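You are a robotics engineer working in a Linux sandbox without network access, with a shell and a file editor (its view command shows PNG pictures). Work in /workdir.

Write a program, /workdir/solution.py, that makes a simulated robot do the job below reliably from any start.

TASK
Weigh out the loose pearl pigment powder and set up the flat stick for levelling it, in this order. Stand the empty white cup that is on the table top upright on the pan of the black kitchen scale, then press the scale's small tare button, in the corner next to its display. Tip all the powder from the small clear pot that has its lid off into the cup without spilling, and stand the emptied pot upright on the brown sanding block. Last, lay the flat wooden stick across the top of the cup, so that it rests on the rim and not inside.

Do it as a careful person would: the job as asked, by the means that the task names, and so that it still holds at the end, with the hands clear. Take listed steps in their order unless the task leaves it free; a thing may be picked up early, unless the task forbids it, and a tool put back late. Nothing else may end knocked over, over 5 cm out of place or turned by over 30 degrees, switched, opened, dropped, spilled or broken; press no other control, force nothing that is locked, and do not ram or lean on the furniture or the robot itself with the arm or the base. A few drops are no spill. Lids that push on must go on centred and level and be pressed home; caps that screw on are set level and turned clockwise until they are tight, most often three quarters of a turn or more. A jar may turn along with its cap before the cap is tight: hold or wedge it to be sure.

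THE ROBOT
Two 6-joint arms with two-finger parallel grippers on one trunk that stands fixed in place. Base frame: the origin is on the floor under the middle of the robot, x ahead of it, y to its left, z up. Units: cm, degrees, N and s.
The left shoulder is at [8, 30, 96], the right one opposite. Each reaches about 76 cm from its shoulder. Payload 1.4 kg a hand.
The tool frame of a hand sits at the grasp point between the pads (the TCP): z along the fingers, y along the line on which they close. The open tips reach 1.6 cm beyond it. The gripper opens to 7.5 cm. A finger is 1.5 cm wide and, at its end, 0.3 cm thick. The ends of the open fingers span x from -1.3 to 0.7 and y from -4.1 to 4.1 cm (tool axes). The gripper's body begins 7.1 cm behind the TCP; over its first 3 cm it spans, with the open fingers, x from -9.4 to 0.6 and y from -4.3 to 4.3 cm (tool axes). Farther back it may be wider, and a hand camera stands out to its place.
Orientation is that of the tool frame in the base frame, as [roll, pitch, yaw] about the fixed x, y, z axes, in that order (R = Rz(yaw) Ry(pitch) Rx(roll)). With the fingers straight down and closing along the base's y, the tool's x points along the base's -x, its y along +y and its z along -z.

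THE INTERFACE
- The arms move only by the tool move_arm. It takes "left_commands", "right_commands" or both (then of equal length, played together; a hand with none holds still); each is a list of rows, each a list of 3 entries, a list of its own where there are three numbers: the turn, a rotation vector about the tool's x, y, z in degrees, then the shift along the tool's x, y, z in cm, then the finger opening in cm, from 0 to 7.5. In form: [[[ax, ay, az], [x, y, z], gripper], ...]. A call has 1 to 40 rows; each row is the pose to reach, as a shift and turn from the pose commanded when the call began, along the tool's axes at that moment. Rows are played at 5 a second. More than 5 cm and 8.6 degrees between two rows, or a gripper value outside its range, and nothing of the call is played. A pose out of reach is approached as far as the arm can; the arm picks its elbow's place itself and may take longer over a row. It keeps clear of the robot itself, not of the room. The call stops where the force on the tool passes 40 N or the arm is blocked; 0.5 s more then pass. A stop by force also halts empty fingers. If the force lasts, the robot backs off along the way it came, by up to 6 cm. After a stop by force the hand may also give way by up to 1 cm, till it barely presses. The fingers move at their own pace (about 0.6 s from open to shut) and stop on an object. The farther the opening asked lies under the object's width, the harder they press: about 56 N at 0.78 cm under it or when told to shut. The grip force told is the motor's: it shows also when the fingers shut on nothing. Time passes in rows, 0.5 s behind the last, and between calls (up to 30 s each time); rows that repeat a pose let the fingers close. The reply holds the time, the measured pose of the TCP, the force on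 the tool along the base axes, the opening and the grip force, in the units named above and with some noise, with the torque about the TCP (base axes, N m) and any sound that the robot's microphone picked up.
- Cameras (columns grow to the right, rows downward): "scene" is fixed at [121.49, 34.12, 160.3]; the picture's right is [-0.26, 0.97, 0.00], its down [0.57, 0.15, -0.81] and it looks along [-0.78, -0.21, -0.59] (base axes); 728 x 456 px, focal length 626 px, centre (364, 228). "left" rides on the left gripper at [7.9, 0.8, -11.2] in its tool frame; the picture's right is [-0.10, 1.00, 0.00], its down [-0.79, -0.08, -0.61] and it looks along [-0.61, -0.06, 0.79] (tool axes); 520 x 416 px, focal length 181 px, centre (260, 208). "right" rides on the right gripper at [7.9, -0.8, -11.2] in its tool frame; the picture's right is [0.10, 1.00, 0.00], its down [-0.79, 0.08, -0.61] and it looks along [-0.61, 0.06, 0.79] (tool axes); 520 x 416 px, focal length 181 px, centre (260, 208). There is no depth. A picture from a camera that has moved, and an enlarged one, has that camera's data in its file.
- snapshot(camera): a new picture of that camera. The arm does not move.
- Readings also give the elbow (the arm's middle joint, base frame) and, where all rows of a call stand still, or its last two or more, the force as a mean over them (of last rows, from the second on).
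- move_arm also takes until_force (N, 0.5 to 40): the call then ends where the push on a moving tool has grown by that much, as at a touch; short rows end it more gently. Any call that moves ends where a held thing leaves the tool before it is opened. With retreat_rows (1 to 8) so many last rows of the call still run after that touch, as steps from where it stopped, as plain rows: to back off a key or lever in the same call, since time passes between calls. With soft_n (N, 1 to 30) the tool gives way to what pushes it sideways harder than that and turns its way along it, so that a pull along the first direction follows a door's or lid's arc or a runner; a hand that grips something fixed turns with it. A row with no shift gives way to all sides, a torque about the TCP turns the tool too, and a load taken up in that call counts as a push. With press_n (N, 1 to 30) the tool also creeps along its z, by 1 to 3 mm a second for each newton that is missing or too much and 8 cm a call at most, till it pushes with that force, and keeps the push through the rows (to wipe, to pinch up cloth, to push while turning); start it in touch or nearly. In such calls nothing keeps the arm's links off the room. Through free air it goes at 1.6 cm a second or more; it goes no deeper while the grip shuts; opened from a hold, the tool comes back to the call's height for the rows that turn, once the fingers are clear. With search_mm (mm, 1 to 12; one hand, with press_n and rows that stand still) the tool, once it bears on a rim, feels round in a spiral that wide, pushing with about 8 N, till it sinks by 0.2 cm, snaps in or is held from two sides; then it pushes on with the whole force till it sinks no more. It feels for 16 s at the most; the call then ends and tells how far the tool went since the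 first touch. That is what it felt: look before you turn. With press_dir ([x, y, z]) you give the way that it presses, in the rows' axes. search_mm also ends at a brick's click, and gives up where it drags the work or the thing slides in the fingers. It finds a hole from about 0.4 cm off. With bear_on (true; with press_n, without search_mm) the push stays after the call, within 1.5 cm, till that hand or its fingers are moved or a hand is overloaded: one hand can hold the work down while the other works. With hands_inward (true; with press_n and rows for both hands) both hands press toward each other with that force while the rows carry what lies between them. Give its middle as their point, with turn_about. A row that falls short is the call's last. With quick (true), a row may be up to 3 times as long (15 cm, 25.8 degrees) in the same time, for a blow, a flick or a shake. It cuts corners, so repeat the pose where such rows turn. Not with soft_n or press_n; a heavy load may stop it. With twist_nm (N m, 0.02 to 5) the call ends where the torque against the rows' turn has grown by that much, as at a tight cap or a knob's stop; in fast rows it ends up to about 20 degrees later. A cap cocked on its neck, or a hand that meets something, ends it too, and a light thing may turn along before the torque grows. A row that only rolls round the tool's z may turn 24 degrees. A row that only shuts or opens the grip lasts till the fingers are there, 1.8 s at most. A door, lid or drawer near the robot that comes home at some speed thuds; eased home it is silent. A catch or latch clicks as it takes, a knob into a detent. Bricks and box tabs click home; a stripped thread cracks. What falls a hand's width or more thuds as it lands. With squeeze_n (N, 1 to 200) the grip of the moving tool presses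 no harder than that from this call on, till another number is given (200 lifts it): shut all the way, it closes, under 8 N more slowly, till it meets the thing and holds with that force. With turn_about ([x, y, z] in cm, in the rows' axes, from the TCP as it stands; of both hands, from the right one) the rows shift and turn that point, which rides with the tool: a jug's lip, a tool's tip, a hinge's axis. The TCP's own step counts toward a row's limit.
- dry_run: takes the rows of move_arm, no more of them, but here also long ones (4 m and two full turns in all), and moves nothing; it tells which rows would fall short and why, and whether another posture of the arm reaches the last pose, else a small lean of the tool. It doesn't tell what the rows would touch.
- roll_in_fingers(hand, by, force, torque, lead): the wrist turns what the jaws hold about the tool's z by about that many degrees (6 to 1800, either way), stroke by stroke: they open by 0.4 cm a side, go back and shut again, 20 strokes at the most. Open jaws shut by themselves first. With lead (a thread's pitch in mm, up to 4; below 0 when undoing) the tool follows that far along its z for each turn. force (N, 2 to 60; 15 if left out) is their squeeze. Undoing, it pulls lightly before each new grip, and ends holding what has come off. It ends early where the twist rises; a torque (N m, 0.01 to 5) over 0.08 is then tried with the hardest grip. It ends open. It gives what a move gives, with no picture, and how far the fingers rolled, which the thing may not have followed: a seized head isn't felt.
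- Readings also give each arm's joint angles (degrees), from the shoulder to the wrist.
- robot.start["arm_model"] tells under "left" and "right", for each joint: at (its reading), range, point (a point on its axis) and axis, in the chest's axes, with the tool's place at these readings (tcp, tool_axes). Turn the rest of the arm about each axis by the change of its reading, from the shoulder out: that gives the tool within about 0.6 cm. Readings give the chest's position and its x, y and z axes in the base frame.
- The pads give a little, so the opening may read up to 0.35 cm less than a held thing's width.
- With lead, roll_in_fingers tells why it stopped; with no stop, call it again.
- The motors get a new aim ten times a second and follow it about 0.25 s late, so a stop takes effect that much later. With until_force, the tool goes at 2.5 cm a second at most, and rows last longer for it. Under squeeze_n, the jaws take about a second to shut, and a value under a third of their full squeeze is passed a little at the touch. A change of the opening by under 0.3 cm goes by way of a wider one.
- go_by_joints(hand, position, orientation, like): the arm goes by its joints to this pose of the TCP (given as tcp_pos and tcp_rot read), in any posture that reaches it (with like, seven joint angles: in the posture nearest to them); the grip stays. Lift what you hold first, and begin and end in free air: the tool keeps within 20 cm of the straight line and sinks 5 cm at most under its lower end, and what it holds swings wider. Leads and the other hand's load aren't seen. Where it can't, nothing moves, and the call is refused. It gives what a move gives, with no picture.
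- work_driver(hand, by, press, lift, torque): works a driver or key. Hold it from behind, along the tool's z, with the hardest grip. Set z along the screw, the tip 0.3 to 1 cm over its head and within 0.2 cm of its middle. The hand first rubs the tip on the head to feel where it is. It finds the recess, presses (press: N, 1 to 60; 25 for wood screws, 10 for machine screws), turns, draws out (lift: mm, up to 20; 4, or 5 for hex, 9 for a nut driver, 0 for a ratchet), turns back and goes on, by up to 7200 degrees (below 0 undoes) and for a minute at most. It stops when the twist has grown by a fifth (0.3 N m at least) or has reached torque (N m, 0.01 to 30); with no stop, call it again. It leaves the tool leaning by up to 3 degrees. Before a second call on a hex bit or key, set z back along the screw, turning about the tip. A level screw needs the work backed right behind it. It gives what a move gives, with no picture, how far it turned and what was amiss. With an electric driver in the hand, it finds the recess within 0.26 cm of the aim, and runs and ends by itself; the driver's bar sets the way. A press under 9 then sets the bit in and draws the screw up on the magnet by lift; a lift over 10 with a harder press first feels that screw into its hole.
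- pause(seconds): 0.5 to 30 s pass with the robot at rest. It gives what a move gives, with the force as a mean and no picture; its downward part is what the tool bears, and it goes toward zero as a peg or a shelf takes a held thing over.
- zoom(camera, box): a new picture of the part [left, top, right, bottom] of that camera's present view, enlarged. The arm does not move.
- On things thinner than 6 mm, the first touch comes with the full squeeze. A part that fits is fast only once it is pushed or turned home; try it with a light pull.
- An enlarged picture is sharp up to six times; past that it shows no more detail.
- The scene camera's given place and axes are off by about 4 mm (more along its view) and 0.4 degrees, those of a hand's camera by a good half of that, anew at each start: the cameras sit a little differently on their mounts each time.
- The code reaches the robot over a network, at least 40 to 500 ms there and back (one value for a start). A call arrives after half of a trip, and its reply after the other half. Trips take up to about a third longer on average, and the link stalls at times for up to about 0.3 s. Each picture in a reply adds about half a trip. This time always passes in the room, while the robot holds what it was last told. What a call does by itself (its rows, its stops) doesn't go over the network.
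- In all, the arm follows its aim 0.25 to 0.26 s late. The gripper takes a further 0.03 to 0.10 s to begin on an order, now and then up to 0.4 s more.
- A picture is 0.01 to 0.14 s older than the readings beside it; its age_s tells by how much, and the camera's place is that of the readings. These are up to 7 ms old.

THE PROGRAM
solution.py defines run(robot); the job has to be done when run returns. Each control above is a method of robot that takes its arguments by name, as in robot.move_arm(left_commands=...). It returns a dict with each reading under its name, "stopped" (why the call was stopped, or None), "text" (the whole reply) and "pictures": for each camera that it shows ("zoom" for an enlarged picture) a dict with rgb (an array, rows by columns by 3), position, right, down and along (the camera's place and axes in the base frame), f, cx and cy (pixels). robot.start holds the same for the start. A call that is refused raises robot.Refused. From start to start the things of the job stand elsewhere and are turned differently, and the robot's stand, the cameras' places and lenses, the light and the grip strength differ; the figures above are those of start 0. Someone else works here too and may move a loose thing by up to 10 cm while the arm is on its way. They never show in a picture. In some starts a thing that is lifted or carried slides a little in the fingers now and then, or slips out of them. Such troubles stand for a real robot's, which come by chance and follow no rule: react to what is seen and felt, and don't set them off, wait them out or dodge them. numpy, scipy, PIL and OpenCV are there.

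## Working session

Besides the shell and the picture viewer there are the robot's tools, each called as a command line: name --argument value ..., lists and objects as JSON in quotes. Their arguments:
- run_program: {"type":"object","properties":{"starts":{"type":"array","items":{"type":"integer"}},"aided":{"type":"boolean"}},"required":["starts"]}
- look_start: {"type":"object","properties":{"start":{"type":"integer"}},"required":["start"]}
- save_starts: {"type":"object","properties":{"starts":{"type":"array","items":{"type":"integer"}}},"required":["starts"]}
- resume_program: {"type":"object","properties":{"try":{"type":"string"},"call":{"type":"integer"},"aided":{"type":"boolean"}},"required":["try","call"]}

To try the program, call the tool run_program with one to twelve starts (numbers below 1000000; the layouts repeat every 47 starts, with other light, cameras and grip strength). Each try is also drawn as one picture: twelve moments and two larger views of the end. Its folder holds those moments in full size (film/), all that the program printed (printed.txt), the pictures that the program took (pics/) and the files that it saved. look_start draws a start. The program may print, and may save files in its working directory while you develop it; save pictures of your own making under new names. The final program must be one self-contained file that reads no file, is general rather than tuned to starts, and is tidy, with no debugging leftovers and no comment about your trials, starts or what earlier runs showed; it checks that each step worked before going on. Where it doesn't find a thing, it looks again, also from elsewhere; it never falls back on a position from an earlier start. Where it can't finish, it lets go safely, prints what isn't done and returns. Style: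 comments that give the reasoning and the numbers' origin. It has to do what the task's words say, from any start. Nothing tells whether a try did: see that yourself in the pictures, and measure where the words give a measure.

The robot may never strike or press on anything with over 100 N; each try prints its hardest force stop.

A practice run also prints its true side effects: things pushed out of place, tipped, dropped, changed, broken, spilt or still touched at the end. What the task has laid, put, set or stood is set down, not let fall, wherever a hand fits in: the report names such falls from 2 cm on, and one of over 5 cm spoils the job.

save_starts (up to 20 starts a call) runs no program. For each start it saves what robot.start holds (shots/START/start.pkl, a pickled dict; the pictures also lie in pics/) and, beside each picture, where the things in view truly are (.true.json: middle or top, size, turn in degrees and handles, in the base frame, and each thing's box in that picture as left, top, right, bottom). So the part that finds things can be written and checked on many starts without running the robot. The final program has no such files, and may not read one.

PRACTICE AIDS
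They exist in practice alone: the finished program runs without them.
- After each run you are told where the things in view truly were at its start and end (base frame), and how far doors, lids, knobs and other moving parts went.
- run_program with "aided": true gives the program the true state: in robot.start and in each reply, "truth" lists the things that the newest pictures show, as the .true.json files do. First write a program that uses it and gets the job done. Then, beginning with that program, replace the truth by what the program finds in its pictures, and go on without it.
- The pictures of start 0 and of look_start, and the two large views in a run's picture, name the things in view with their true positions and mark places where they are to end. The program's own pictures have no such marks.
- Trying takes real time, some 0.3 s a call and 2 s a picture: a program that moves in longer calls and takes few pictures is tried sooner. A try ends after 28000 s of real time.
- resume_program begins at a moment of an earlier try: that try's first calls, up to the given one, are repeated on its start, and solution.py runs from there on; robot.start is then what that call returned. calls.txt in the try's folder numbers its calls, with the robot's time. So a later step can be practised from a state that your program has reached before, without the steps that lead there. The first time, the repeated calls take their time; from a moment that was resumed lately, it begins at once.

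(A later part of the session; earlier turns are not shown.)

```bash
cd /workdir; cat dev/parts/90_job*
```

```text
# ----------------------------------------------------------------------------------------------------- the job

USES = {"cup": ["cup"], "pot": ["pot", "pot on its side", "pot by its rim"], "stick": ["stick"]}
PARK = np.array([75.0, -25, 95, 70, 90, 0])  # folded and swung outward: off the bench and out of the scene's way
# Hand poses as (swing, distance, height over the bench, least pitch, yaw, roll), twice as high as the tins. Those
# for the calibration differ in every joint, so that the joints' errors can be told apart, and two are as flat as
# the hand is at work. Those for a search look behind the things from three sides.
CALIBRATING = [(0, 36, 23, 10, 0, 0), (-12, 44, 23, 10, -30, -70), (-10, 60, 23, 10, 0, -85), (-10, 64, 26, 75, 0, -90),
               (-8, 38, 23, 10, -35, 20), (10, 38, 23, 10, 35, -20), (12, 44, 23, 10, 30, 70), (0, 60, 23, 10, 0, 85),
               (0, 58, 26, 75, 0, 90)]
SEARCHING = [(0, 36, 23, 10, 0, 0), (0, 58, 23, 10, 0, 0), (25, 48, 23, 10, 0, 0)]


def regripped(way, hold):
    """The same way back from another hold on the thing."""
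    return shifted(hold, (way - way[0])[:, :3, 3])


def slid(old, new):
    """Whether a hold has changed by more than a thing settles, or seems to, as the fingers shut on it."""
    change = np.linalg.inv(old[0]) @ new[0]
    return np.linalg.norm(change[:3, 3]) > 1.2 or np.linalg.norm(turn_of(change)) > 15


def cup_on_pan(cup, scale, within=3.0):
    """Its foot, 2.9 cm in radius, is wholly on the pan and clear of the display up to 5 cm off the middle."""
    return np.linalg.norm(cup.foot - scale.at(PAN)) < within


def upside_down_over(pot, cup):
    return pot.frame[2, 2] < np.cos(np.radians(125)) and np.linalg.norm((pot.top - cup.top)[:2]) < 2.5


def pot_on(pot, stand):
    """Upright, with its middle well inside the stand's edges. The block is hardly wider than the pot."""
    room = (stand.size[0] - 3, stand.size[1] - 1.9, 0.5)
    return not pot.lies and (abs((pot.foot - stand.top) @ stand.frame[:3, :3]) < room).all()


def stick_on_rim(stick, cup):
    """Level at the rim's height and so near the middle that both ends stand well out over the rim."""
    return (abs((cup.top - stick.foot) @ stick.frame[:3, :3]) < (2.5, 1.5, 0.5)).all()


class Job:
    def __init__(self, robot):
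        self.arms = [Arm(robot, side) for side in ("left", "right")]
        self.eyes = Eyes(robot, self.arms)
        self.things, self.others = self.eyes.things, self.eyes.others
        # What is held, by which arm and how: `way` as last seen, `first_way` as gripped; `home` is where it stood.
        self.name = self.arm = self.grip = self.way = self.first_way = self.home = None
        self.faint = set()  # things that are known to be in place although they show poorly from close by
        self.tipped = self.emptied = False

    # Moving the empty hands. One arm works at a time and the other is parked, so they cannot meet.

    def parked(self, arm):
        return PARK * [arm.out * arm.axes[0, 2], 1, 1, 1, 1, 1]

    def move(self, arm, goal):
        arm.rise = 0.0
        if not play({arm: route(arm, goal, self.others())}):
            raise Trouble("the %s arm was stopped on its way" % arm.side)

    def park(self, arms):
        for arm in arms:
            if abs(arm.q - self.parked(arm)).max() > 10:
                self.move(arm, arm.true_pose(self.parked(arm)))

    def travel(self, arm, goal):
        self.park([other for other in self.arms if other is not arm])
        self.move(arm, goal)

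    def wake(self):
        """Before anything is known: lift the hands well over the bench's edge, fold the arms, swing them out."""
        play({arm: arm.readings_for(line(arm.now, shifted(arm.now, max(0.0, BENCH + 11 - arm.now[2, 3]) * UP), 2.5))
              for arm in self.arms})
        folded = {arm: np.r_[arm.q[0], PARK[1:]] for arm in self.arms}
        play({arm: thinned(arm, np.r_[np.linspace(arm.q, q, 30), np.linspace(q, self.parked(arm), 30)])
              for arm, q in folded.items()})

    # Looking.

    def overhead(self, arm, places):
        """Hand pictures from these places, each with the hand pointing down as far as it may and can."""
        middle = 0.8 * bearing(self.things["scale"].foot - arm.base) if "scale" in self.things else -20 * arm.out
        views = []
        for swing, distance, height, least, yaw, roll in places:
            goals = [arm.polar(middle + swing, distance, BENCH + height, pitch, yaw, roll)
                     for pitch in range(least, 90, 5)]
            for goal in [goal for goal in goals if arm.ease(goal) > 1.2][:1]:
                self.travel(arm, goal)
                views.append(self.eyes.hand_view(arm))
        return views

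    def prepare(self):
        """Find the things, calibrate both arms, and place the things anew with the corrected camera."""
        self.wake()
        whole = self.eyes.whole()
        self.eyes.chart(whole)
        names = "tin 1", "tin 2", "cup", "scale", "stick", "block", "lid", "pot"  # what hides or carries comes first
        for name in names:
            self.eyes.seek(name, [whole])
        self.eyes.chart(whole)  # once more, now without the things
        for arm in self.arms:
            self.overhead(arm, CALIBRATING)
            if self.eyes.cal.count(arm) < 3:
                raise Trouble("the %s hand's pictures cannot be matched to the bench" % arm.side)
        self.park(self.arms)
        whole.frame = whole.given @ self.eyes.cal.scene
        for name, thing in list(self.things.items()):
            self.eyes.seek(name, [whole], thing.foot, 3)
        for name in names:
            if name not in self.things and name != "lid":
                if name.startswith("tin"):
                    self.hunt(name)
                else:
                    self.find(name)

    def hunt(self, name):
        """Search the whole bench with the scene camera, then with both hands' cameras as well; True if found."""
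        views = [self.eyes.whole()]
        if self.eyes.seek(name, views, least=SURE, fallen=True):
            return True
        for arm in self.arms:
            views += self.overhead(arm, [(arm.out * swing, *rest) for swing, *rest in SEARCHING])
        self.park(self.arms)
        return self.eyes.seek(name, views, least=SURE / 3, fallen=True)  # a chance fit does not hold in all views

    def find(self, name):
        """With the arms out of the way, look where the thing was, and then everywhere."""
        self.park(self.arms)
        if name in self.things and self.eyes.look(name, self.eyes.views(self.things[name].top)):
            return
        if not self.hunt(name):
            raise Trouble("the %s is nowhere to be seen" % name)

    def see(self, name, arm=None):
        if not self.eyes.look(name, self.eyes.views(self.things[name].top, arm, learn=False)):
            self.find(name)
        return self.things[name]

    def still_there(self, name, views):
        """True: a thing is so near its old place that the plan holds; False: it is elsewhere; None: missing."""
        old = self.things[name]
        if self.eyes.look(name, views) is False and name not in self.faint:
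            return None
        return bool(self.things[name].shift_from(old) < 1.5)

    def find_missing(self, name):
        """If a thing that did not show from close by has not moved, only the close view was poor."""
        old = self.things[name]
        self.find(name)
        if self.things[name].shift_from(old) < 1:
            self.faint.add(name)

    # Taking, carrying and setting down.

    def take(self, name, uses, then):
        """Pick a thing up. It is looked at from the stand-off, and again with the fingers round it."""
        for _ in range(7):
            arm, self.things[name], grip, way = plan_take(self.arms, self.things[name], uses, self.others(name), then)
            if abs(arm.gap - grip.opening) > 0.3:
                arm.fingers(grip.opening, 2)
            self.travel(arm, self.things[name].frame @ way[-1])
            there = self.still_there(name, self.eyes.views(self.things[name].top, arm))
            if there:
                arm.go(*(self.things[name].frame @ way[:0:-1]))
                arm.go(self.things[name].frame @ way[0], step=0.5, within=0.2)
                there = self.still_there(name, self.eyes.views(self.things[name].top, arm, learn=False))
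                if there and arm.settle(self.things[name].frame @ way[0], 0.35) and self.lift(arm, name, grip, way):
                    self.faint.discard(name)
                    return
                self.withdraw(arm, grip, way)
                self.see(name, arm)
            elif there is None:
                self.find_missing(name)
        raise Trouble("the %s could not be picked up" % name)

    def lift(self, arm, name, grip, way):
        """Shut the fingers and lift by 2 cm; True if the thing came along as it was gripped, else set it back."""
        thing = self.things[name]
        arm.fingers(0, 5, grip.squeeze, 3)
        note("gap", arm.gap)
        if not grip.holds(arm.gap):
            return False
        self.arm, self.name, self.grip = arm, name, grip
        self.home = np.r_[thing.foot[:2], level_under(thing, self.others(name))] if thing.lies else thing.foot
        self.way = self.first_way = regripped(way, np.linalg.inv(thing.frame) @ arm.now)
        self.carry(line(arm.now, shifted(arm.now, 2 * UP), 0.6))
        views = self.eyes.views(thing.top, arm, learn=False)
        in_hand = self.feel(views)
        stayed = likeness(thing.kind, thing.frame[None], views)[0][0] > max(ENOUGH[thing.kind], in_hand)
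        note("left behind", stayed)
        if not stayed and not slid(self.first_way, self.way):
            return True
        self.name, self.things[name] = None, thing
        arm.go(thing.frame @ (way if stayed else self.way)[0], step=0.6)
        return False

    def feel(self, views):
        """Update the pose of the held thing and the hold on it; returns how well it shows."""
        expected = Thing(self.name, self.arm.now @ np.linalg.inv(self.way[0]), -1)
        thing = self.eyes.in_hand(self.name, expected.frame, self.arm.now, views) or expected
        self.things[self.name] = thing
        self.way = regripped(self.way, np.linalg.inv(thing.frame) @ self.arm.now)
        return thing.score

    def carry(self, poses):
        done = self.arm.follow(poses)
        self.things[self.name] = Thing(self.name, self.arm.now @ np.linalg.inv(self.way[0]))
        if "left the tool" in self.arm.reply["text"] or not self.grip.holds(self.arm.gap):
            raise Lost()
        if not done:
            raise Hindered()

    def arrived(self, target):
        """Look at the goal of a carry and at the held thing; True if the goal is where it was thought to be."""
        views = self.eyes.views((self.things[target].top + self.things[self.name].top) / 2, self.arm, radius=18)
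        there = target == self.name or self.still_there(target, views)
        if there is None:
            raise Hindered(target)
        self.feel(views)
        return there

    def withdraw(self, arm, grip, way):
        """Open gently and go back the way the hand came to a thing."""
        if arm.grip != grip.opening:
            arm.fingers(grip.opening, 2, steps=4)
        arm.go(*(arm.now @ np.linalg.inv(way[0]) @ way[1:]), step=0.8)

    def plan_release(self, spot):
        """(Carry, tool poses from the release back, the thing as it will stand).

        If it has swivelled so that the hand cannot set it down level, it is set down at the slant that the hand
        had when it took it, if need be from a little higher, but always from under 2 cm.
        """
        unswivelled = regripped(self.first_way, pose(self.first_way[0, :3, :3], self.way[0, :3, 3]))
        for way, rise in ((self.way, 0), (unswivelled, 0), (unswivelled, 0.7), (unswivelled, 1.4)):
            thing = Thing(self.name, self.arm.now @ np.linalg.inv(way[0]))
            _, carry, release = plan_put(self.arm, thing, self.grip, way, spot + rise * UP, self.others(self.name))
            if carry is not None:
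                note("release", way is unswivelled, rise)
                return carry, release, Thing(self.name, pose((release[0] @ np.linalg.inv(way[0]))[:3, :3], spot))
        raise Hindered()

    def put(self, spot, target):
        """Stand the held thing on `spot()`, a place that moves with the thing named `target`."""
        arm, name = self.arm, self.name
        for _ in range(4):
            self.carry(self.plan_release(spot())[0])
            if self.arrived(target):
                break
        else:
            raise Hindered()
        carry, release, thing = self.plan_release(spot())
        # Aim 2 mm high: to let a thing down by that much is gentler than to press it on its stand.
        goal, above = (shifted(release[0], height * UP) for height in (0.2, 1.4))
        if np.linalg.norm(turn_of(np.linalg.inv(goal) @ arm.now)) > 15:
            self.carry(carry)
        self.carry(line(arm.now, above))
        arm.settle(above, 0.4)
        arm.go(goal, step=0.35, within=0.3)
        self.name, self.things[name] = None, thing
        self.withdraw(arm, self.grip, release)

    def put_back(self):
        try:
            self.put(lambda: self.home, self.name)
        except Hindered:
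            raise Trouble("the %s cannot be put back" % self.name)

    def recover(self):
        """After a thing has slipped out: open, draw back and find it again."""
        name, self.name = self.name, None
        note("LOST", name, self.arm.reply["stopped"], self.arm.gap)
        self.withdraw(self.arm, self.grip, self.way)
        del self.things[name]
        self.find(name)
        if self.things[name].lies and not self.emptied:
            raise Trouble("the pot slipped out of the fingers and fell over with the powder in it")

    def attempt(self, step, complaint):
        """Repeat a step that takes a thing and stands it down, until it reports that it has worked."""
        for _ in range(5):
            try:
                try:
                    if step():
                        return
                except Hindered as missing:
                    note("HINDERED", missing.args)
                    self.put_back()
                    for name in missing.args:
                        self.find_missing(name)
            except Lost:
                self.recover()
        raise Trouble(complaint)

    def bring(self, name, target, point, done):
        """Move a thing to a point of another one, until a look at it shows `done(thing, target)`."""
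        def spot():
            return self.things[target].at(point)

        def then(arm, thing, grip, way):
            return plan_put(arm, thing, grip, way, spot(), self.others(name))[0]

        def step():
            if target == "block" and self.things[name].lies:
                self.raise_pot()
            self.take(name, USES[name], then)
            self.put(spot, target)
            return done(self.see(name, self.arm), self.things[target])

        self.attempt(step, "the %s does not stay on the %s" % (name, target))

    def raise_pot(self):
        """Stand a pot that is down on the bench on a free tin, where a level hand has room for its camera."""
        tins = [name for name, thing in self.things.items()
                if thing.kind == "tin" and thing.distance(self.things["stick"].foot) > 2]
        if not tins:
            raise Trouble("there is nothing high to stand the pot on")
        self.bring("pot", tins[0], SIZES["tin"][2] * UP, pot_on)

    # The steps.

    def place_cup(self):
        self.bring("cup", "scale", PAN, lambda cup, scale: cup_on_pan(cup, scale, 2.0))

    def restore_cup(self):
        """Stand the cup on the pan again if it or the scale has been moved; True if that was needed."""
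        cup = self.things["cup"]
        if cup_on_pan(cup, self.things["scale"]) or cup_on_pan(cup, self.see("scale")):
            return False
        self.place_cup()
        return True

    def tare(self):
        """Press until the button clicks. It travels 2 mm; the rest of the depth makes the soft arm bear on it."""
        for depth in (0.6, 0.8, 1.0, 1.2, 1.2):
            self.restore_cup()
            button = self.things["scale"].at(BUTTON)
            arm, way = plan_press(self.arms, button, self.others("scale"))
            if arm.grip:
                arm.fingers(0, 4, 10)
            self.travel(arm, way[-1])
            views = self.eyes.views(self.things["scale"].top, arm)
            there = {name: self.still_there(name, views) for name in ("scale", "cup")}
            for name in there:
                if there[name] is None:
                    self.find_missing(name)
            if not all(there.values()):
                continue
            way = shifted(way, self.things["scale"].at(BUTTON) - button)
            arm.go(way[1], step=0.8, within=0.2)
            arm.go(shifted(way[0], -depth * UP), step=0.3)
            heard = arm.reply["text"]
            note("pressed", (arm.now - way[0])[:3, 3], "click" in heard)
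            arm.go(way[-1])
            if "click" in heard + arm.reply["text"]:
                return
        raise Trouble("the tare button gave no click")

    def plan_tipping(self, arm, pot, grip, way):
        """(Cost, carry to the cup, poses of the pour)."""
        cost, poses = plan_pour(arm, way[0], self.things["cup"], self.others("pot"))
        if poses is None:
            return cost, None, None
        beside_cup = shifted(poses[0] @ np.linalg.inv(way[0]), -1.8 * UP)  # a carry ends 1.8 cm or more over its goal
        more, carry = plan_carry(arm, pot, grip, way[0], beside_cup, self.others("pot"))
        return cost + more, carry, poses

    def ready_to_tip(self):
        """(Carry, poses of the pour) for the pot as it is held now. A changed hold is renewed, not poured with."""
        _, carry, poses = self.plan_tipping(self.arm, self.things["pot"], self.grip, self.way)
        if carry is None or slid(self.first_way, self.way) or not cup_on_pan(self.things["cup"], self.things["scale"]):
            raise Hindered()
        return carry, poses

    def tip(self):
        """Take the pot, turn it upside down over the cup and stand it back; True if it is empty."""
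        if self.restore_cup() and not self.tipped:
            self.tare()
        if self.things["pot"].foot[2] < BENCH + 8:
            self.raise_pot()
        self.take("pot", ["pour"], lambda *plan: self.plan_tipping(*plan)[0])
        for _ in range(4):
            self.carry(self.ready_to_tip()[0])
            if self.arrived("cup"):
                break
        else:
            raise Hindered()
        poses = self.ready_to_tip()[1]
        self.tipped = True
        # From 70 degrees on at a third of the pace, so that the powder trickles; then rock out what clings.
        slowly = [blend(a, b, 3) for a, b in zip(poses[7:], poses[8:])]
        self.carry(np.concatenate([line(self.arm.now, poses[0]), poses[1:8]] + slowly))
        self.carry(poses[[-2, -3, -2, -1, -1] * 2])
        self.emptied, before = upside_down_over(self.things["pot"], self.things["cup"]), self.way
        note("tipped", len(poses) * 10 - 10, (self.arm.now - poses[-1])[:3, 3], self.emptied)
        self.carry(poses[::-1])
        # The pot was where the readings put it only if it still sits in the fingers as it did.
        self.arrived("pot")
        self.emptied = self.emptied and not slid(before, self.way)
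        self.put_back()
        self.see("pot", self.arm)
        return self.emptied

    def pour(self):
        self.attempt(lambda: self.emptied or self.tip(), "the pot could not be emptied")

    def place_pot(self):
        self.bring("pot", "block", SIZES["block"][2] * UP, pot_on)

    def place_stick(self):
        self.restore_cup()
        self.bring("stick", "cup", SIZES["cup"][2] * UP, stick_on_rim)

    def finish(self):
        """With the hands clear, look at everything once more and put right what has not held."""
        for _ in range(3):
            self.park(self.arms)
            scale, cup, block, pot, stick = (self.see(name) for name in ("scale", "cup", "block", "pot", "stick"))
            if not pot_on(pot, block):
                self.place_pot()
            elif not stick_on_rim(stick, cup):
                self.place_stick()
            elif cup_on_pan(cup, scale, 4.0):
                return
        raise Trouble("the things do not stay as they were set")

    def give_up(self):
        """Set down whatever is held, where it came from or else right below, and clear the hands."""
        try:
            if self.name:
                self.put_back()
        except Trouble:
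            thing = self.things[self.name]
            height = apply(thing.frame, thing.solid())[:, 2].min() - level_under(thing, self.others(self.name))
            self.arm.go(shifted(self.arm.now, (0.2 - height) * UP), step=0.5)
            self.withdraw(self.arm, self.grip, self.way)
        except Lost:
            self.withdraw(self.arm, self.grip, self.way)
        self.park(self.arms)


def run(robot):
    job = Job(robot)
    steps = [("finding the things", job.prepare),
             ("standing the cup on the scale", job.place_cup),
             ("pressing tare", job.tare),
             ("tipping the powder into the cup", job.pour),
             ("standing the pot on the block", job.place_pot),
             ("laying the stick across the cup", job.place_stick),
             ("the last check", job.finish)]
    for k, (_, step) in enumerate(steps):
        try:
            step()
        except (Trouble, robot.Refused) as reason:
            print("Stopped: %s. Not done: %s." % (reason, ", ".join(what for what, _ in steps[k:])))
            note(traceback.format_exc())
            try:
                job.give_up()
            except (Trouble, robot.Refused) as reason:
                print("The hands could not be cleared: %s." % reason)
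            return
    print("Done: the powder is in the tared cup, the pot is on the block and the stick lies across the rim.")
```

```bash
cd /workdir; cat dev/parts/25_view* dev/parts/30_cal* dev/parts/42_pour*
```

```text
# ---------------------------------------------------------------------------------------------------- pictures

NOTHING = 1e3  # the depth of a pixel that nothing hides


class View:
    """A picture with the best known pose of its camera (x right, y down, z along).

    `correct` turns the camera's pose as given into that pose; `holder` is the arm that carries the camera.
    """

    def __init__(self, picture, correct, arms, holder=None):
        self.arm, self.shape = holder, picture["rgb"].shape[:2]
        axes = np.transpose([picture[k] for k in ("right", "down", "along")])
        self.given = pose(Rotation.from_matrix(axes).as_matrix(), picture["position"])
        self.frame = correct(self.given)
        f, cx, cy = picture["f"], picture["cx"] - 0.5, picture["cy"] - 0.5  # OpenCV counts from a pixel's middle
        self.lens = np.array([[f, 0, cx], [0, f, cy], [0, 0, 1]])
        # Exposure and colour cast vary. The palest part of a picture is the white bench, so that is set to 1.
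        rgb = np.float32(picture["rgb"])
        sample = rgb[::4, ::4].reshape(-1, 3)
        palest = sample[sample[:, 2] >= np.percentile(sample[:, 2], 85)]
        self.colour = rgb / np.median(palest, axis=0).clip(20)
        self.rgb = np.uint8((200 * self.colour).clip(0, 255))
        self.depth = self.arms_depth = self.depth_of(np.concatenate([arm.body() for arm in arms]))
        self.maps = {}

    @property
    def eye(self):
        return self.frame[:3, 3]

    @property
    def hidden(self):
        return self.depth < NOTHING

    def project(self, points, frame=None):
        """(Pixels, depths); points behind the camera land far outside the picture."""
        frame = self.frame if frame is None else frame
        p = (points - frame[:3, 3]) @ (frame[:3, :3] @ self.lens.T)
        depth = np.maximum(p[..., 2], 0.5)
        return np.where(p[..., 2:] > 0.5, p[..., :2] / depth[..., None], -1e4), depth

    def rays(self, pixels):
        pixels = np.concatenate([pixels, np.ones(np.shape(pixels)[:-1] + (1,))], -1)
        return pixels @ (self.frame[:3, :3] @ np.linalg.inv(self.lens)).T

    def on_bench(self, pixels):
        rays = self.rays(pixels)
        return self.eye + rays * ((BENCH - self.eye[2]) / rays[..., 2:])

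    def depth_of(self, balls):
        """For each pixel, the depth from which on these balls (x, y, z, radius) hide things."""
        pixels, depths = self.project(balls[:, :3])
        out = np.full(self.shape, NOTHING, np.float32)
        for k in np.argsort(-depths):
            if depths[k] > balls[k, 3] + 0.5 and abs(pixels[k]).max() < 5e3:
                size = int(self.lens[0, 0] * balls[k, 3] / depths[k])
                # 0.8 cm deeper than it is, so that a ball does not hide what merely touches it.
                cv2.circle(out, pixels[k].astype(int).tolist(), size, depths[k] + 0.8, -1)
        return out

    def cover(self, things):
        """Mark what the arms and these things hide. Balls of 0.7 cm close the gaps in a grid of 1 cm."""
        points = np.concatenate([np.zeros((0, 3))] + [apply(thing.frame, thing.solid()) for thing in things])
        self.depth = np.minimum(self.arms_depth, self.depth_of(np.c_[points, np.full(len(points), 0.7)]))

    def sees(self, points):
        """The pixels of these points, and whether they are in the picture and not hidden."""
        pixels, depth = self.project(points)
        pixels = np.float32(pixels)
        return pixels, cv2.remap(self.depth, pixels, None, cv2.INTER_NEAREST) > depth

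    def edges(self, blur):
        """Edge directions as vectors at twice their angle, so that light and dark sides count alike.

        A white cup on a white bench has faint edges, so all that stand out from the grain get about the length
        1. Shadows and shading are told from edges by being just as steep in a much softer copy.
        """
        if blur not in self.maps:
            sigma = max(0.7, blur / 4)
            smooth = [cv2.GaussianBlur(np.sqrt(self.colour), (0, 0), s) for s in (sigma, 3 * sigma + 1)]
            square, soft = (((cv2.Sobel(s, -1, 0, 1) - 1j * cv2.Sobel(s, -1, 1, 0)) ** 2).sum(2) for s in smooth)
            power = abs(square)
            sharp = (power - 1.5 * abs(soft)).clip(0)
            grain = 3 * np.percentile(power[::3, ::3], 35) + 0.002
            crest = cv2.dilate(sharp, np.ones((3, 3)))
            unit = square / (power + 1e-9) * sharp / (0.7 * sharp + 0.3 * crest + grain)
            field = cv2.GaussianBlur(np.float32(np.dstack([unit.real, unit.imag])), (0, 0), blur) * blur ** 0.7
            self.maps[blur] = field / np.linalg.norm(field, axis=2, keepdims=True).clip(1)
        return self.maps[blur]

    def paint(self, name, per_cm):
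        """How far, from 0 to 1, each pixel is "dark", "pale", "warm" (wood, cork, yellow) or on a dark "line".

        The bench has lightness 1 and warmth 0. Each limit is a ramp, so that glare or shade costs only a little.
        """
        size = 2 * int(0.3 * per_cm + 1) + 1 if name == "line" else 0  # twice the width of the pot's black ring
        if (name, size) not in self.maps:
            red, _, blue = np.moveaxis(cv2.GaussianBlur(self.colour, (0, 0), 0.55), 2, 0) + 0.02
            warmth, light = 1 - blue / red, np.maximum(red, blue)
            if name == "line":
                around = cv2.morphologyEx(light, cv2.MORPH_CLOSE, np.ones((size, size)))
                ramps = [(0.95 - light / around) / 0.25, (0.6 - light) / 0.15]
            else:
                ramps = {"dark": [(0.55 - light) / 0.2, (0.45 - warmth) / 0.15],
                         "pale": [(light - 0.25) / 0.15, (0.22 - abs(warmth)) / 0.08],
                         "warm": [(light - 0.25) / 0.1, (warmth - 0.1) / 0.1]}[name]
            self.maps[name, size] = np.float32(np.prod(np.clip(ramps, 0, 1), axis=0))
        return self.maps[name, size]


def mosaic(tiles):
    """One picture of the four quarter zooms, by rows. Each has its own exposure, evened out at the seams."""
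    def joined(a, b):
        return np.hstack([a, b * np.median((a[:, -1] + 1.0) / (b[:, 0] + 1.0))])

    rows = [joined(a["rgb"], b["rgb"]).swapaxes(0, 1) for a, b in (tiles[:2], tiles[2:])]
    return dict(tiles[0], rgb=joined(*rows).swapaxes(0, 1))


# ------------------------------------------------------------------------------------------------- calibration
# The hands are 2 to 6 degrees off their readings, which makes centimetres at the fingertips. The paint spots
# on the bench serve as a target: the scene camera maps them, and each hand picture that is matched to this map
# tells where that hand truly is.


def speckles(rgb, size):
    """How much darker each pixel is than its surroundings; brown and yellow spots are darkest in blue."""
    blue = cv2.GaussianBlur(rgb[..., 2], (0, 0), 0.6)
    return np.clip(1 - blue / (cv2.medianBlur(blue, size) + 1.0), -0.05, 0.3).astype(np.float32)


def bare_bench(rgb, valid, size, margin):
    """The pixels that lie well inside light and nearly colourless areas."""
    smooth = cv2.medianBlur(rgb, size).astype(np.float32)
    value = smooth.max(2)
    pale = valid & (value > 0.55 * np.percentile(value[valid], 85)) & (value - smooth.min(2) < 0.22 * value)
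    return cv2.erode(pale.astype(np.uint8), np.ones((margin, margin))) > 0


def peak_offset(before, at, after):
    """Where the parabola through three neighbouring values has its top."""
    return 0.5 * (before - after) / (before - 2 * at + after - 1e-9)


class BenchMap:
    """A plan of the spots, rows along x and columns along y, over all of the bench that the hands can see."""

    CORNER, SIZE = np.array([25.0, -85.0, BENCH]), (1130, 600)
    CELL = 0.15  # about one pixel of a hand camera at 30 cm

    def __init__(self, view):
        self.source = view.frame
        warp, flags = self.homography(view), cv2.INTER_LINEAR | cv2.WARP_INVERSE_MAP
        flat = cv2.warpPerspective(view.rgb, warp, self.SIZE, flags=flags, borderMode=cv2.BORDER_REPLICATE)
        seen = cv2.warpPerspective(np.float32(~view.hidden), warp, self.SIZE, flags=flags) > 0.5
        self.valid = bare_bench(flat, seen, 21, 13)
        self.spots = speckles(flat, 25) * self.valid
        # The bench's near edge: the first row with some bench in it, less the margin that `bare_bench` cut off.
        self.front = self.CORNER[0] + self.CELL * np.argmax(self.valid.mean(1) > 0.15) - 1.5

    def homography(self, view):
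        """From the plan's pixels to the picture's."""
        plan = np.column_stack([(0, self.CELL, 0), (self.CELL, 0, 0), self.CORNER - view.eye])
        return view.lens @ view.frame[:3, :3].T @ plan

    def scores(self, view, spots, reach, half, blur):
        """Pixels where spots are expected, and how well the patch round each fits at every shift within `reach`."""
        size, warp = view.shape[::-1], self.homography(view)
        doubled = np.array([[2, 0, 0.5], [0, 2, 0.5], [0, 0, 1]]) @ warp  # drawn large and shrunk, against aliasing
        drawn = cv2.resize(cv2.warpPerspective(self.spots, doubled, (2 * size[0], 2 * size[1])), size,
                           interpolation=cv2.INTER_AREA)
        rays = view.rays(np.indices(size).T)
        valid = cv2.warpPerspective(np.uint8(self.valid), warp, size, flags=cv2.INTER_NEAREST) > 0
        valid &= (rays[..., 2] < -0.22 * np.linalg.norm(rays, axis=2)) & ~view.hidden  # grazing rays smear spots
        expected = cv2.GaussianBlur(drawn * valid, (0, 0), blur)
        seen = np.pad(cv2.GaussianBlur(spots, (0, 0), blur), reach)
        seen += np.random.default_rng(0).normal(0, 0.002, seen.shape).astype(np.float32)  # blank patches score 0
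        valid[:half], valid[-half:], valid[:, :half], valid[:, -half:] = 0, 0, 0, 0
        corners = cv2.goodFeaturesToTrack(expected, 160, 0.01, 10, mask=np.uint8(valid), blockSize=7)
        corners = np.zeros((0, 2), int) if corners is None else corners.reshape(-1, 2).astype(int)
        maps = [cv2.matchTemplate(seen[v - half:v + half + 2 * reach + 1, u - half:u + half + 2 * reach + 1],
                                  expected[v - half:v + half + 1, u - half:u + half + 1], cv2.TM_CCOEFF_NORMED)
                for u, v in corners]
        return corners, np.array(maps)

    def align_roughly(self, view, spots):
        """Turn view.frame by the turn under 10 degrees (40 pixels) on which most patches agree."""
        corners, maps = self.scores(view, spots, 40, 20, 1.6)
        if len(corners):
            votes = np.clip([cv2.dilate(m, np.ones((5, 5))) - 0.3 for m in maps], 0, 1) ** 2
            turns = grid(*[np.arange(-9.6, 10, 0.8)] * 3)
            turns = turn(turns[np.linalg.norm(turns, axis=1) < 10])
            p = view.rays(corners) @ view.frame[:3, :3] @ turns @ view.lens.T
            at = np.round(p[..., :2] / p[..., 2:] - corners + 40).astype(int)
            inside, at = ((at >= 0) & (at <= 80)).all(2), at.clip(0, 80)
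            total = (votes[np.arange(len(corners)), at[..., 1], at[..., 0]] * inside).sum(1)
            view.frame = view.frame @ pose(turns[total.argmax()])

    def match(self, view, rough):
        """(Spots of the map, the pixels that show them), or None; moves view.frame to fit."""
        downward = (view.rays(np.indices(view.shape[::-1]).T)[..., 2] < -0.1) & ~view.hidden
        if downward.mean() < 0.05:
            return None
        spots, expected_eye = speckles(view.rgb, 19) * bare_bench(view.rgb, downward, 15, 9), view.eye
        if rough:
            self.align_roughly(view, spots)
        for reach, half, blur in [(8, 14, 1.0), (3, 12, 0.7), (2, 12, 0.7)]:
            points, pixels = [], []
            for corner, m in zip(*self.scores(view, spots, reach, half, blur)):
                v, u = np.unravel_index(m.argmax(), m.shape)
                if m[v, u] > 0.55 and min(u, v) > 0 and max(u, v) < 2 * reach:
                    fine = u + peak_offset(*m[v, u - 1:u + 2]), v + peak_offset(*m[v - 1:v + 2, u])
                    points.append(view.on_bench(corner))
                    pixels.append(corner + fine - reach)
            if len(points) < 10:  # too few to outvote a false match in a pose of six unknowns
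                return None
            points, pixels = np.array(points), np.array(pixels)

            def misfit(x):
                frame = view.frame @ nudge(x)
                return np.r_[(view.project(points, frame)[0] - pixels).ravel(), (frame[:3, 3] - expected_eye) / 2]

            fit = least_squares(misfit, np.zeros(6), loss="cauchy", f_scale=1.0 if reach > 4 else 0.4)
            view.frame = view.frame @ nudge(fit.x)
        good = np.linalg.norm(fit.fun[:-3].reshape(-1, 2), axis=1) < 0.8  # a true match is good to under a pixel
        return (points[good], pixels[good]) if good.sum() >= 10 and good.mean() > 0.6 else None


class Calibration:
    """The errors of the scene camera and of both arms, fitted to all matched hand pictures so far."""

    # How large each error is likely to be, after the robot's description.
    SCENE = [0.4, 0.4, 0.4, 0.4, 0.4, 0.8]  # 0.4 degrees and 4 mm, more along its view
    ARM = [0.4, 0.6, 0.5, 2.5, 1.5, 2.5,  # the joints' zeros, in degrees; mostly in the light wrist
           0.001, 0.008, 0.01, 0.04, 0.1, 0.01,  # their give, in degrees per cm of lever
           0.5, 0.3, 0.01, 1.0, 0.3, 0.2,  # the footing: forward, it offsets 2.5 degrees of wrist over 24 cm
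           0.2, 0.2, 0.2, 0.15, 0.15, 0.3]  # the camera's seat: half of the scene camera's error

    def __init__(self, arms):
        self.arms, self.map, self.records, self.scene = arms, None, [], np.eye(4)
        self.spread = np.array(self.SCENE + self.ARM * len(arms))
        self.x = np.zeros(len(self.spread))

    def adopt(self, x):
        x = x * self.spread
        self.scene = nudge(x[:6])
        for arm, part in zip(self.arms, x[6:].reshape(len(self.arms), -1)):
            arm.offset, arm.sag, arm.mount, arm.rise = part[:6], part[6:12], nudge(part[18:]), 0.0
            arm.footing = pose(place=arm.base) @ nudge(part[12:18]) @ pose(place=-arm.base)

    def count(self, arm):
        return sum(record["arm"] is arm for record in self.records)

    def add(self, arm, view):
        """Keep a hand's picture for the fit; False if it cannot be matched to the bench."""
        q, believed = arm.q, view.frame
        matched = self.map.match(view, rough=self.count(arm) < 4)
        found, view.frame = view.frame, believed
        if matched is None:
            note("no match", arm.side)
            return False
        points, pixels = matched
        # A picture weighs by how firmly its spots, each good to 0.4 pixels, fix the camera's pose; but never as
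        # better than 0.12 degrees and 0.7 mm, since the joints have some play that no model follows.
        base = view.project(points, found)[0]
        slope = np.transpose([(view.project(points, found @ nudge(d))[0] - base).ravel() / 0.01
                              for d in 0.01 * np.eye(6)])
        doubt = 0.4 ** 2 * np.linalg.inv(slope.T @ slope) + np.diag([0.12] * 3 + [0.07] * 3) ** 2
        source = self.map.source
        self.records.append({"arm": arm, "q": q, "view": view, "seat": np.linalg.inv(arm.forward(q)) @ view.given,
                             "rays": (points - source[:3, 3]) @ source[:3, :3], "pixels": pixels,
                             "weights": np.linalg.inv(np.linalg.cholesky(doubt)) @ np.linalg.pinv(slope)})
        return True

    def misfits(self, x):
        self.adopt(x)
        scene, out = self.map.source @ self.scene, []
        for arm in self.arms:
            records = [r for r in self.records if r["arm"] is arm]
            tools = arm.true_pose(np.array([r["q"] for r in records])) if records else []
            for record, tool in zip(records, tools):
                rays = record["rays"] @ scene[:3, :3].T
                points = scene[:3, 3] + rays * ((BENCH - scene[2, 3]) / rays[:, 2:])
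                pixels = record["view"].project(points, tool @ record["seat"] @ arm.mount)[0]
                out.append(record["weights"] @ (pixels - record["pixels"]).ravel())
        return np.concatenate(out + [x])

    def solve(self):
        fit = least_squares(self.misfits, self.x, loss="soft_l1", f_scale=2.0, ftol=1e-3)
        self.x = fit.x
        self.adopt(self.x)
        note("cal", [len(r["pixels"]) for r in self.records], np.linalg.norm(fit.fun[:-len(self.x)].reshape(-1, 6), axis=1))


def tipped(cup, tilt, side, yaw, height):
    """(Poses of the pot tilted towards `side`, the lowest points of its lip), these `height` over the cup's rim."""
    mouth, tall = 2.45, SIZES["pot"][2]
    axes = about(2, yaw) @ turn(tilt[..., None] * heading(side + 90))
    lip = (axes @ (mouth * heading(side) + tall * UP)[..., None])[..., 0]
    # Powder leaves with some way on it, so the lip is 0.7 cm short of the cup's middle while it flows; upside
    # down, the whole mouth is centred. Until the pot lies level, its foot too has to be over the rim.
    short = np.interp(tilt, [110, 180], [0.7, mouth])
    height = np.maximum(height, 1.8 + tall * np.cos(np.radians(tilt)))
    spout = cup.top + height[..., None] * UP - short[..., None] * heading(yaw + side)
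    return pose(axes, spout - lip), spout


def pour_costs(arm, hold, cup, things, cells):
    """For each (tilt, side, yaw) of the pot: (the cost, the lip's best height), low but with the hand clear."""
    cost, heights = np.full(len(cells), np.inf), np.zeros(len(cells))
    for height in (2.0, 3.0, 4.0, 5.0, 6.5):
        todo = np.flatnonzero(cost > 0.25 * height)
        pots, spouts = tipped(cup, *cells[todo].T, height)
        ease = arm.ease(pots @ hold)
        todo, pots, spouts, ease = (a[ease > 0.3] for a in (todo, pots, spouts, ease))
        if not len(todo):
            continue
        points, radii = arm.balls(pots @ hold, 5.4)
        clear = clearance(points, radii, things)
        # From a tilt of 70 degrees on powder may fall, and no part of the hand may be under the lip.
        offset = points - spouts[:, None]
        stream = np.hypot(np.hypot(offset[..., 0], offset[..., 1]), 3 * offset[..., 2].clip(0)) - radii
        stream = np.where(cells[todo, 0] >= 70, stream.min(1), np.inf)
        here = 0.25 * height + np.clip(1 - ease, 0, 1) + sum(2 * np.clip(2 - a, 0, 2) ** 2 for a in (clear, stream))
        better = (here < cost[todo]) & (clear >= 1) & (stream >= 1)
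        cost[todo[better]], heights[todo[better]] = here[better], height
    return cost, heights


def plan_pour(arm, hold, cup, things):
    """(Cost, tool poses 10 degrees apart) from upright beside the cup to as near upside down as the arm can.

    The pot may tilt to any side and turn about the upright meanwhile; the smoothest chain of poses is taken.
    """
    tilts = np.arange(0, 171, 10.0)
    cells = grid(tilts, np.arange(-75, 76, 7.5), np.arange(-120, 121, 10.0) + bearing(cup.foot - arm.base))
    cost, heights = pour_costs(arm, hold, cup, things, cells)
    poses = tipped(cup, *cells.T, heights)[0] @ hold
    joints = arm.inverse(poses)[0].reshape(len(tilts), -1, 6)
    cost, poses = cost.reshape(len(tilts), -1), poses.reshape(len(tilts), -1, 4, 4)
    turns = cells[:cost.shape[1], 1:]
    jump = cdist(turns, turns, "chebyshev") > 20
    totals, came = [cost[0]], []
    for k in range(1, len(tilts)):
        options = np.where(jump, np.inf, totals[-1][:, None] + cdist(joints[k - 1], joints[k], "sqeuclidean") / 400)
        totals.append(cost[k] + options.min(0))
        came.append(options.argmin(0))
    worth = [total.min() - 0.7 * tilt for total, tilt in zip(totals, tilts)]  # tilt outweighs all but a near miss
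    last = int(np.argmin(worth))
    if tilts[last] < 130 or np.isinf(worth[last]):  # the wall must slope by 40 degrees for powder to slide off
        return np.inf, None
    chain = [totals[last].argmin()]
    for options in came[:last][::-1]:
        chain.append(options[chain[-1]])
    return worth[last], poses[np.arange(last + 1), chain[::-1]]
```

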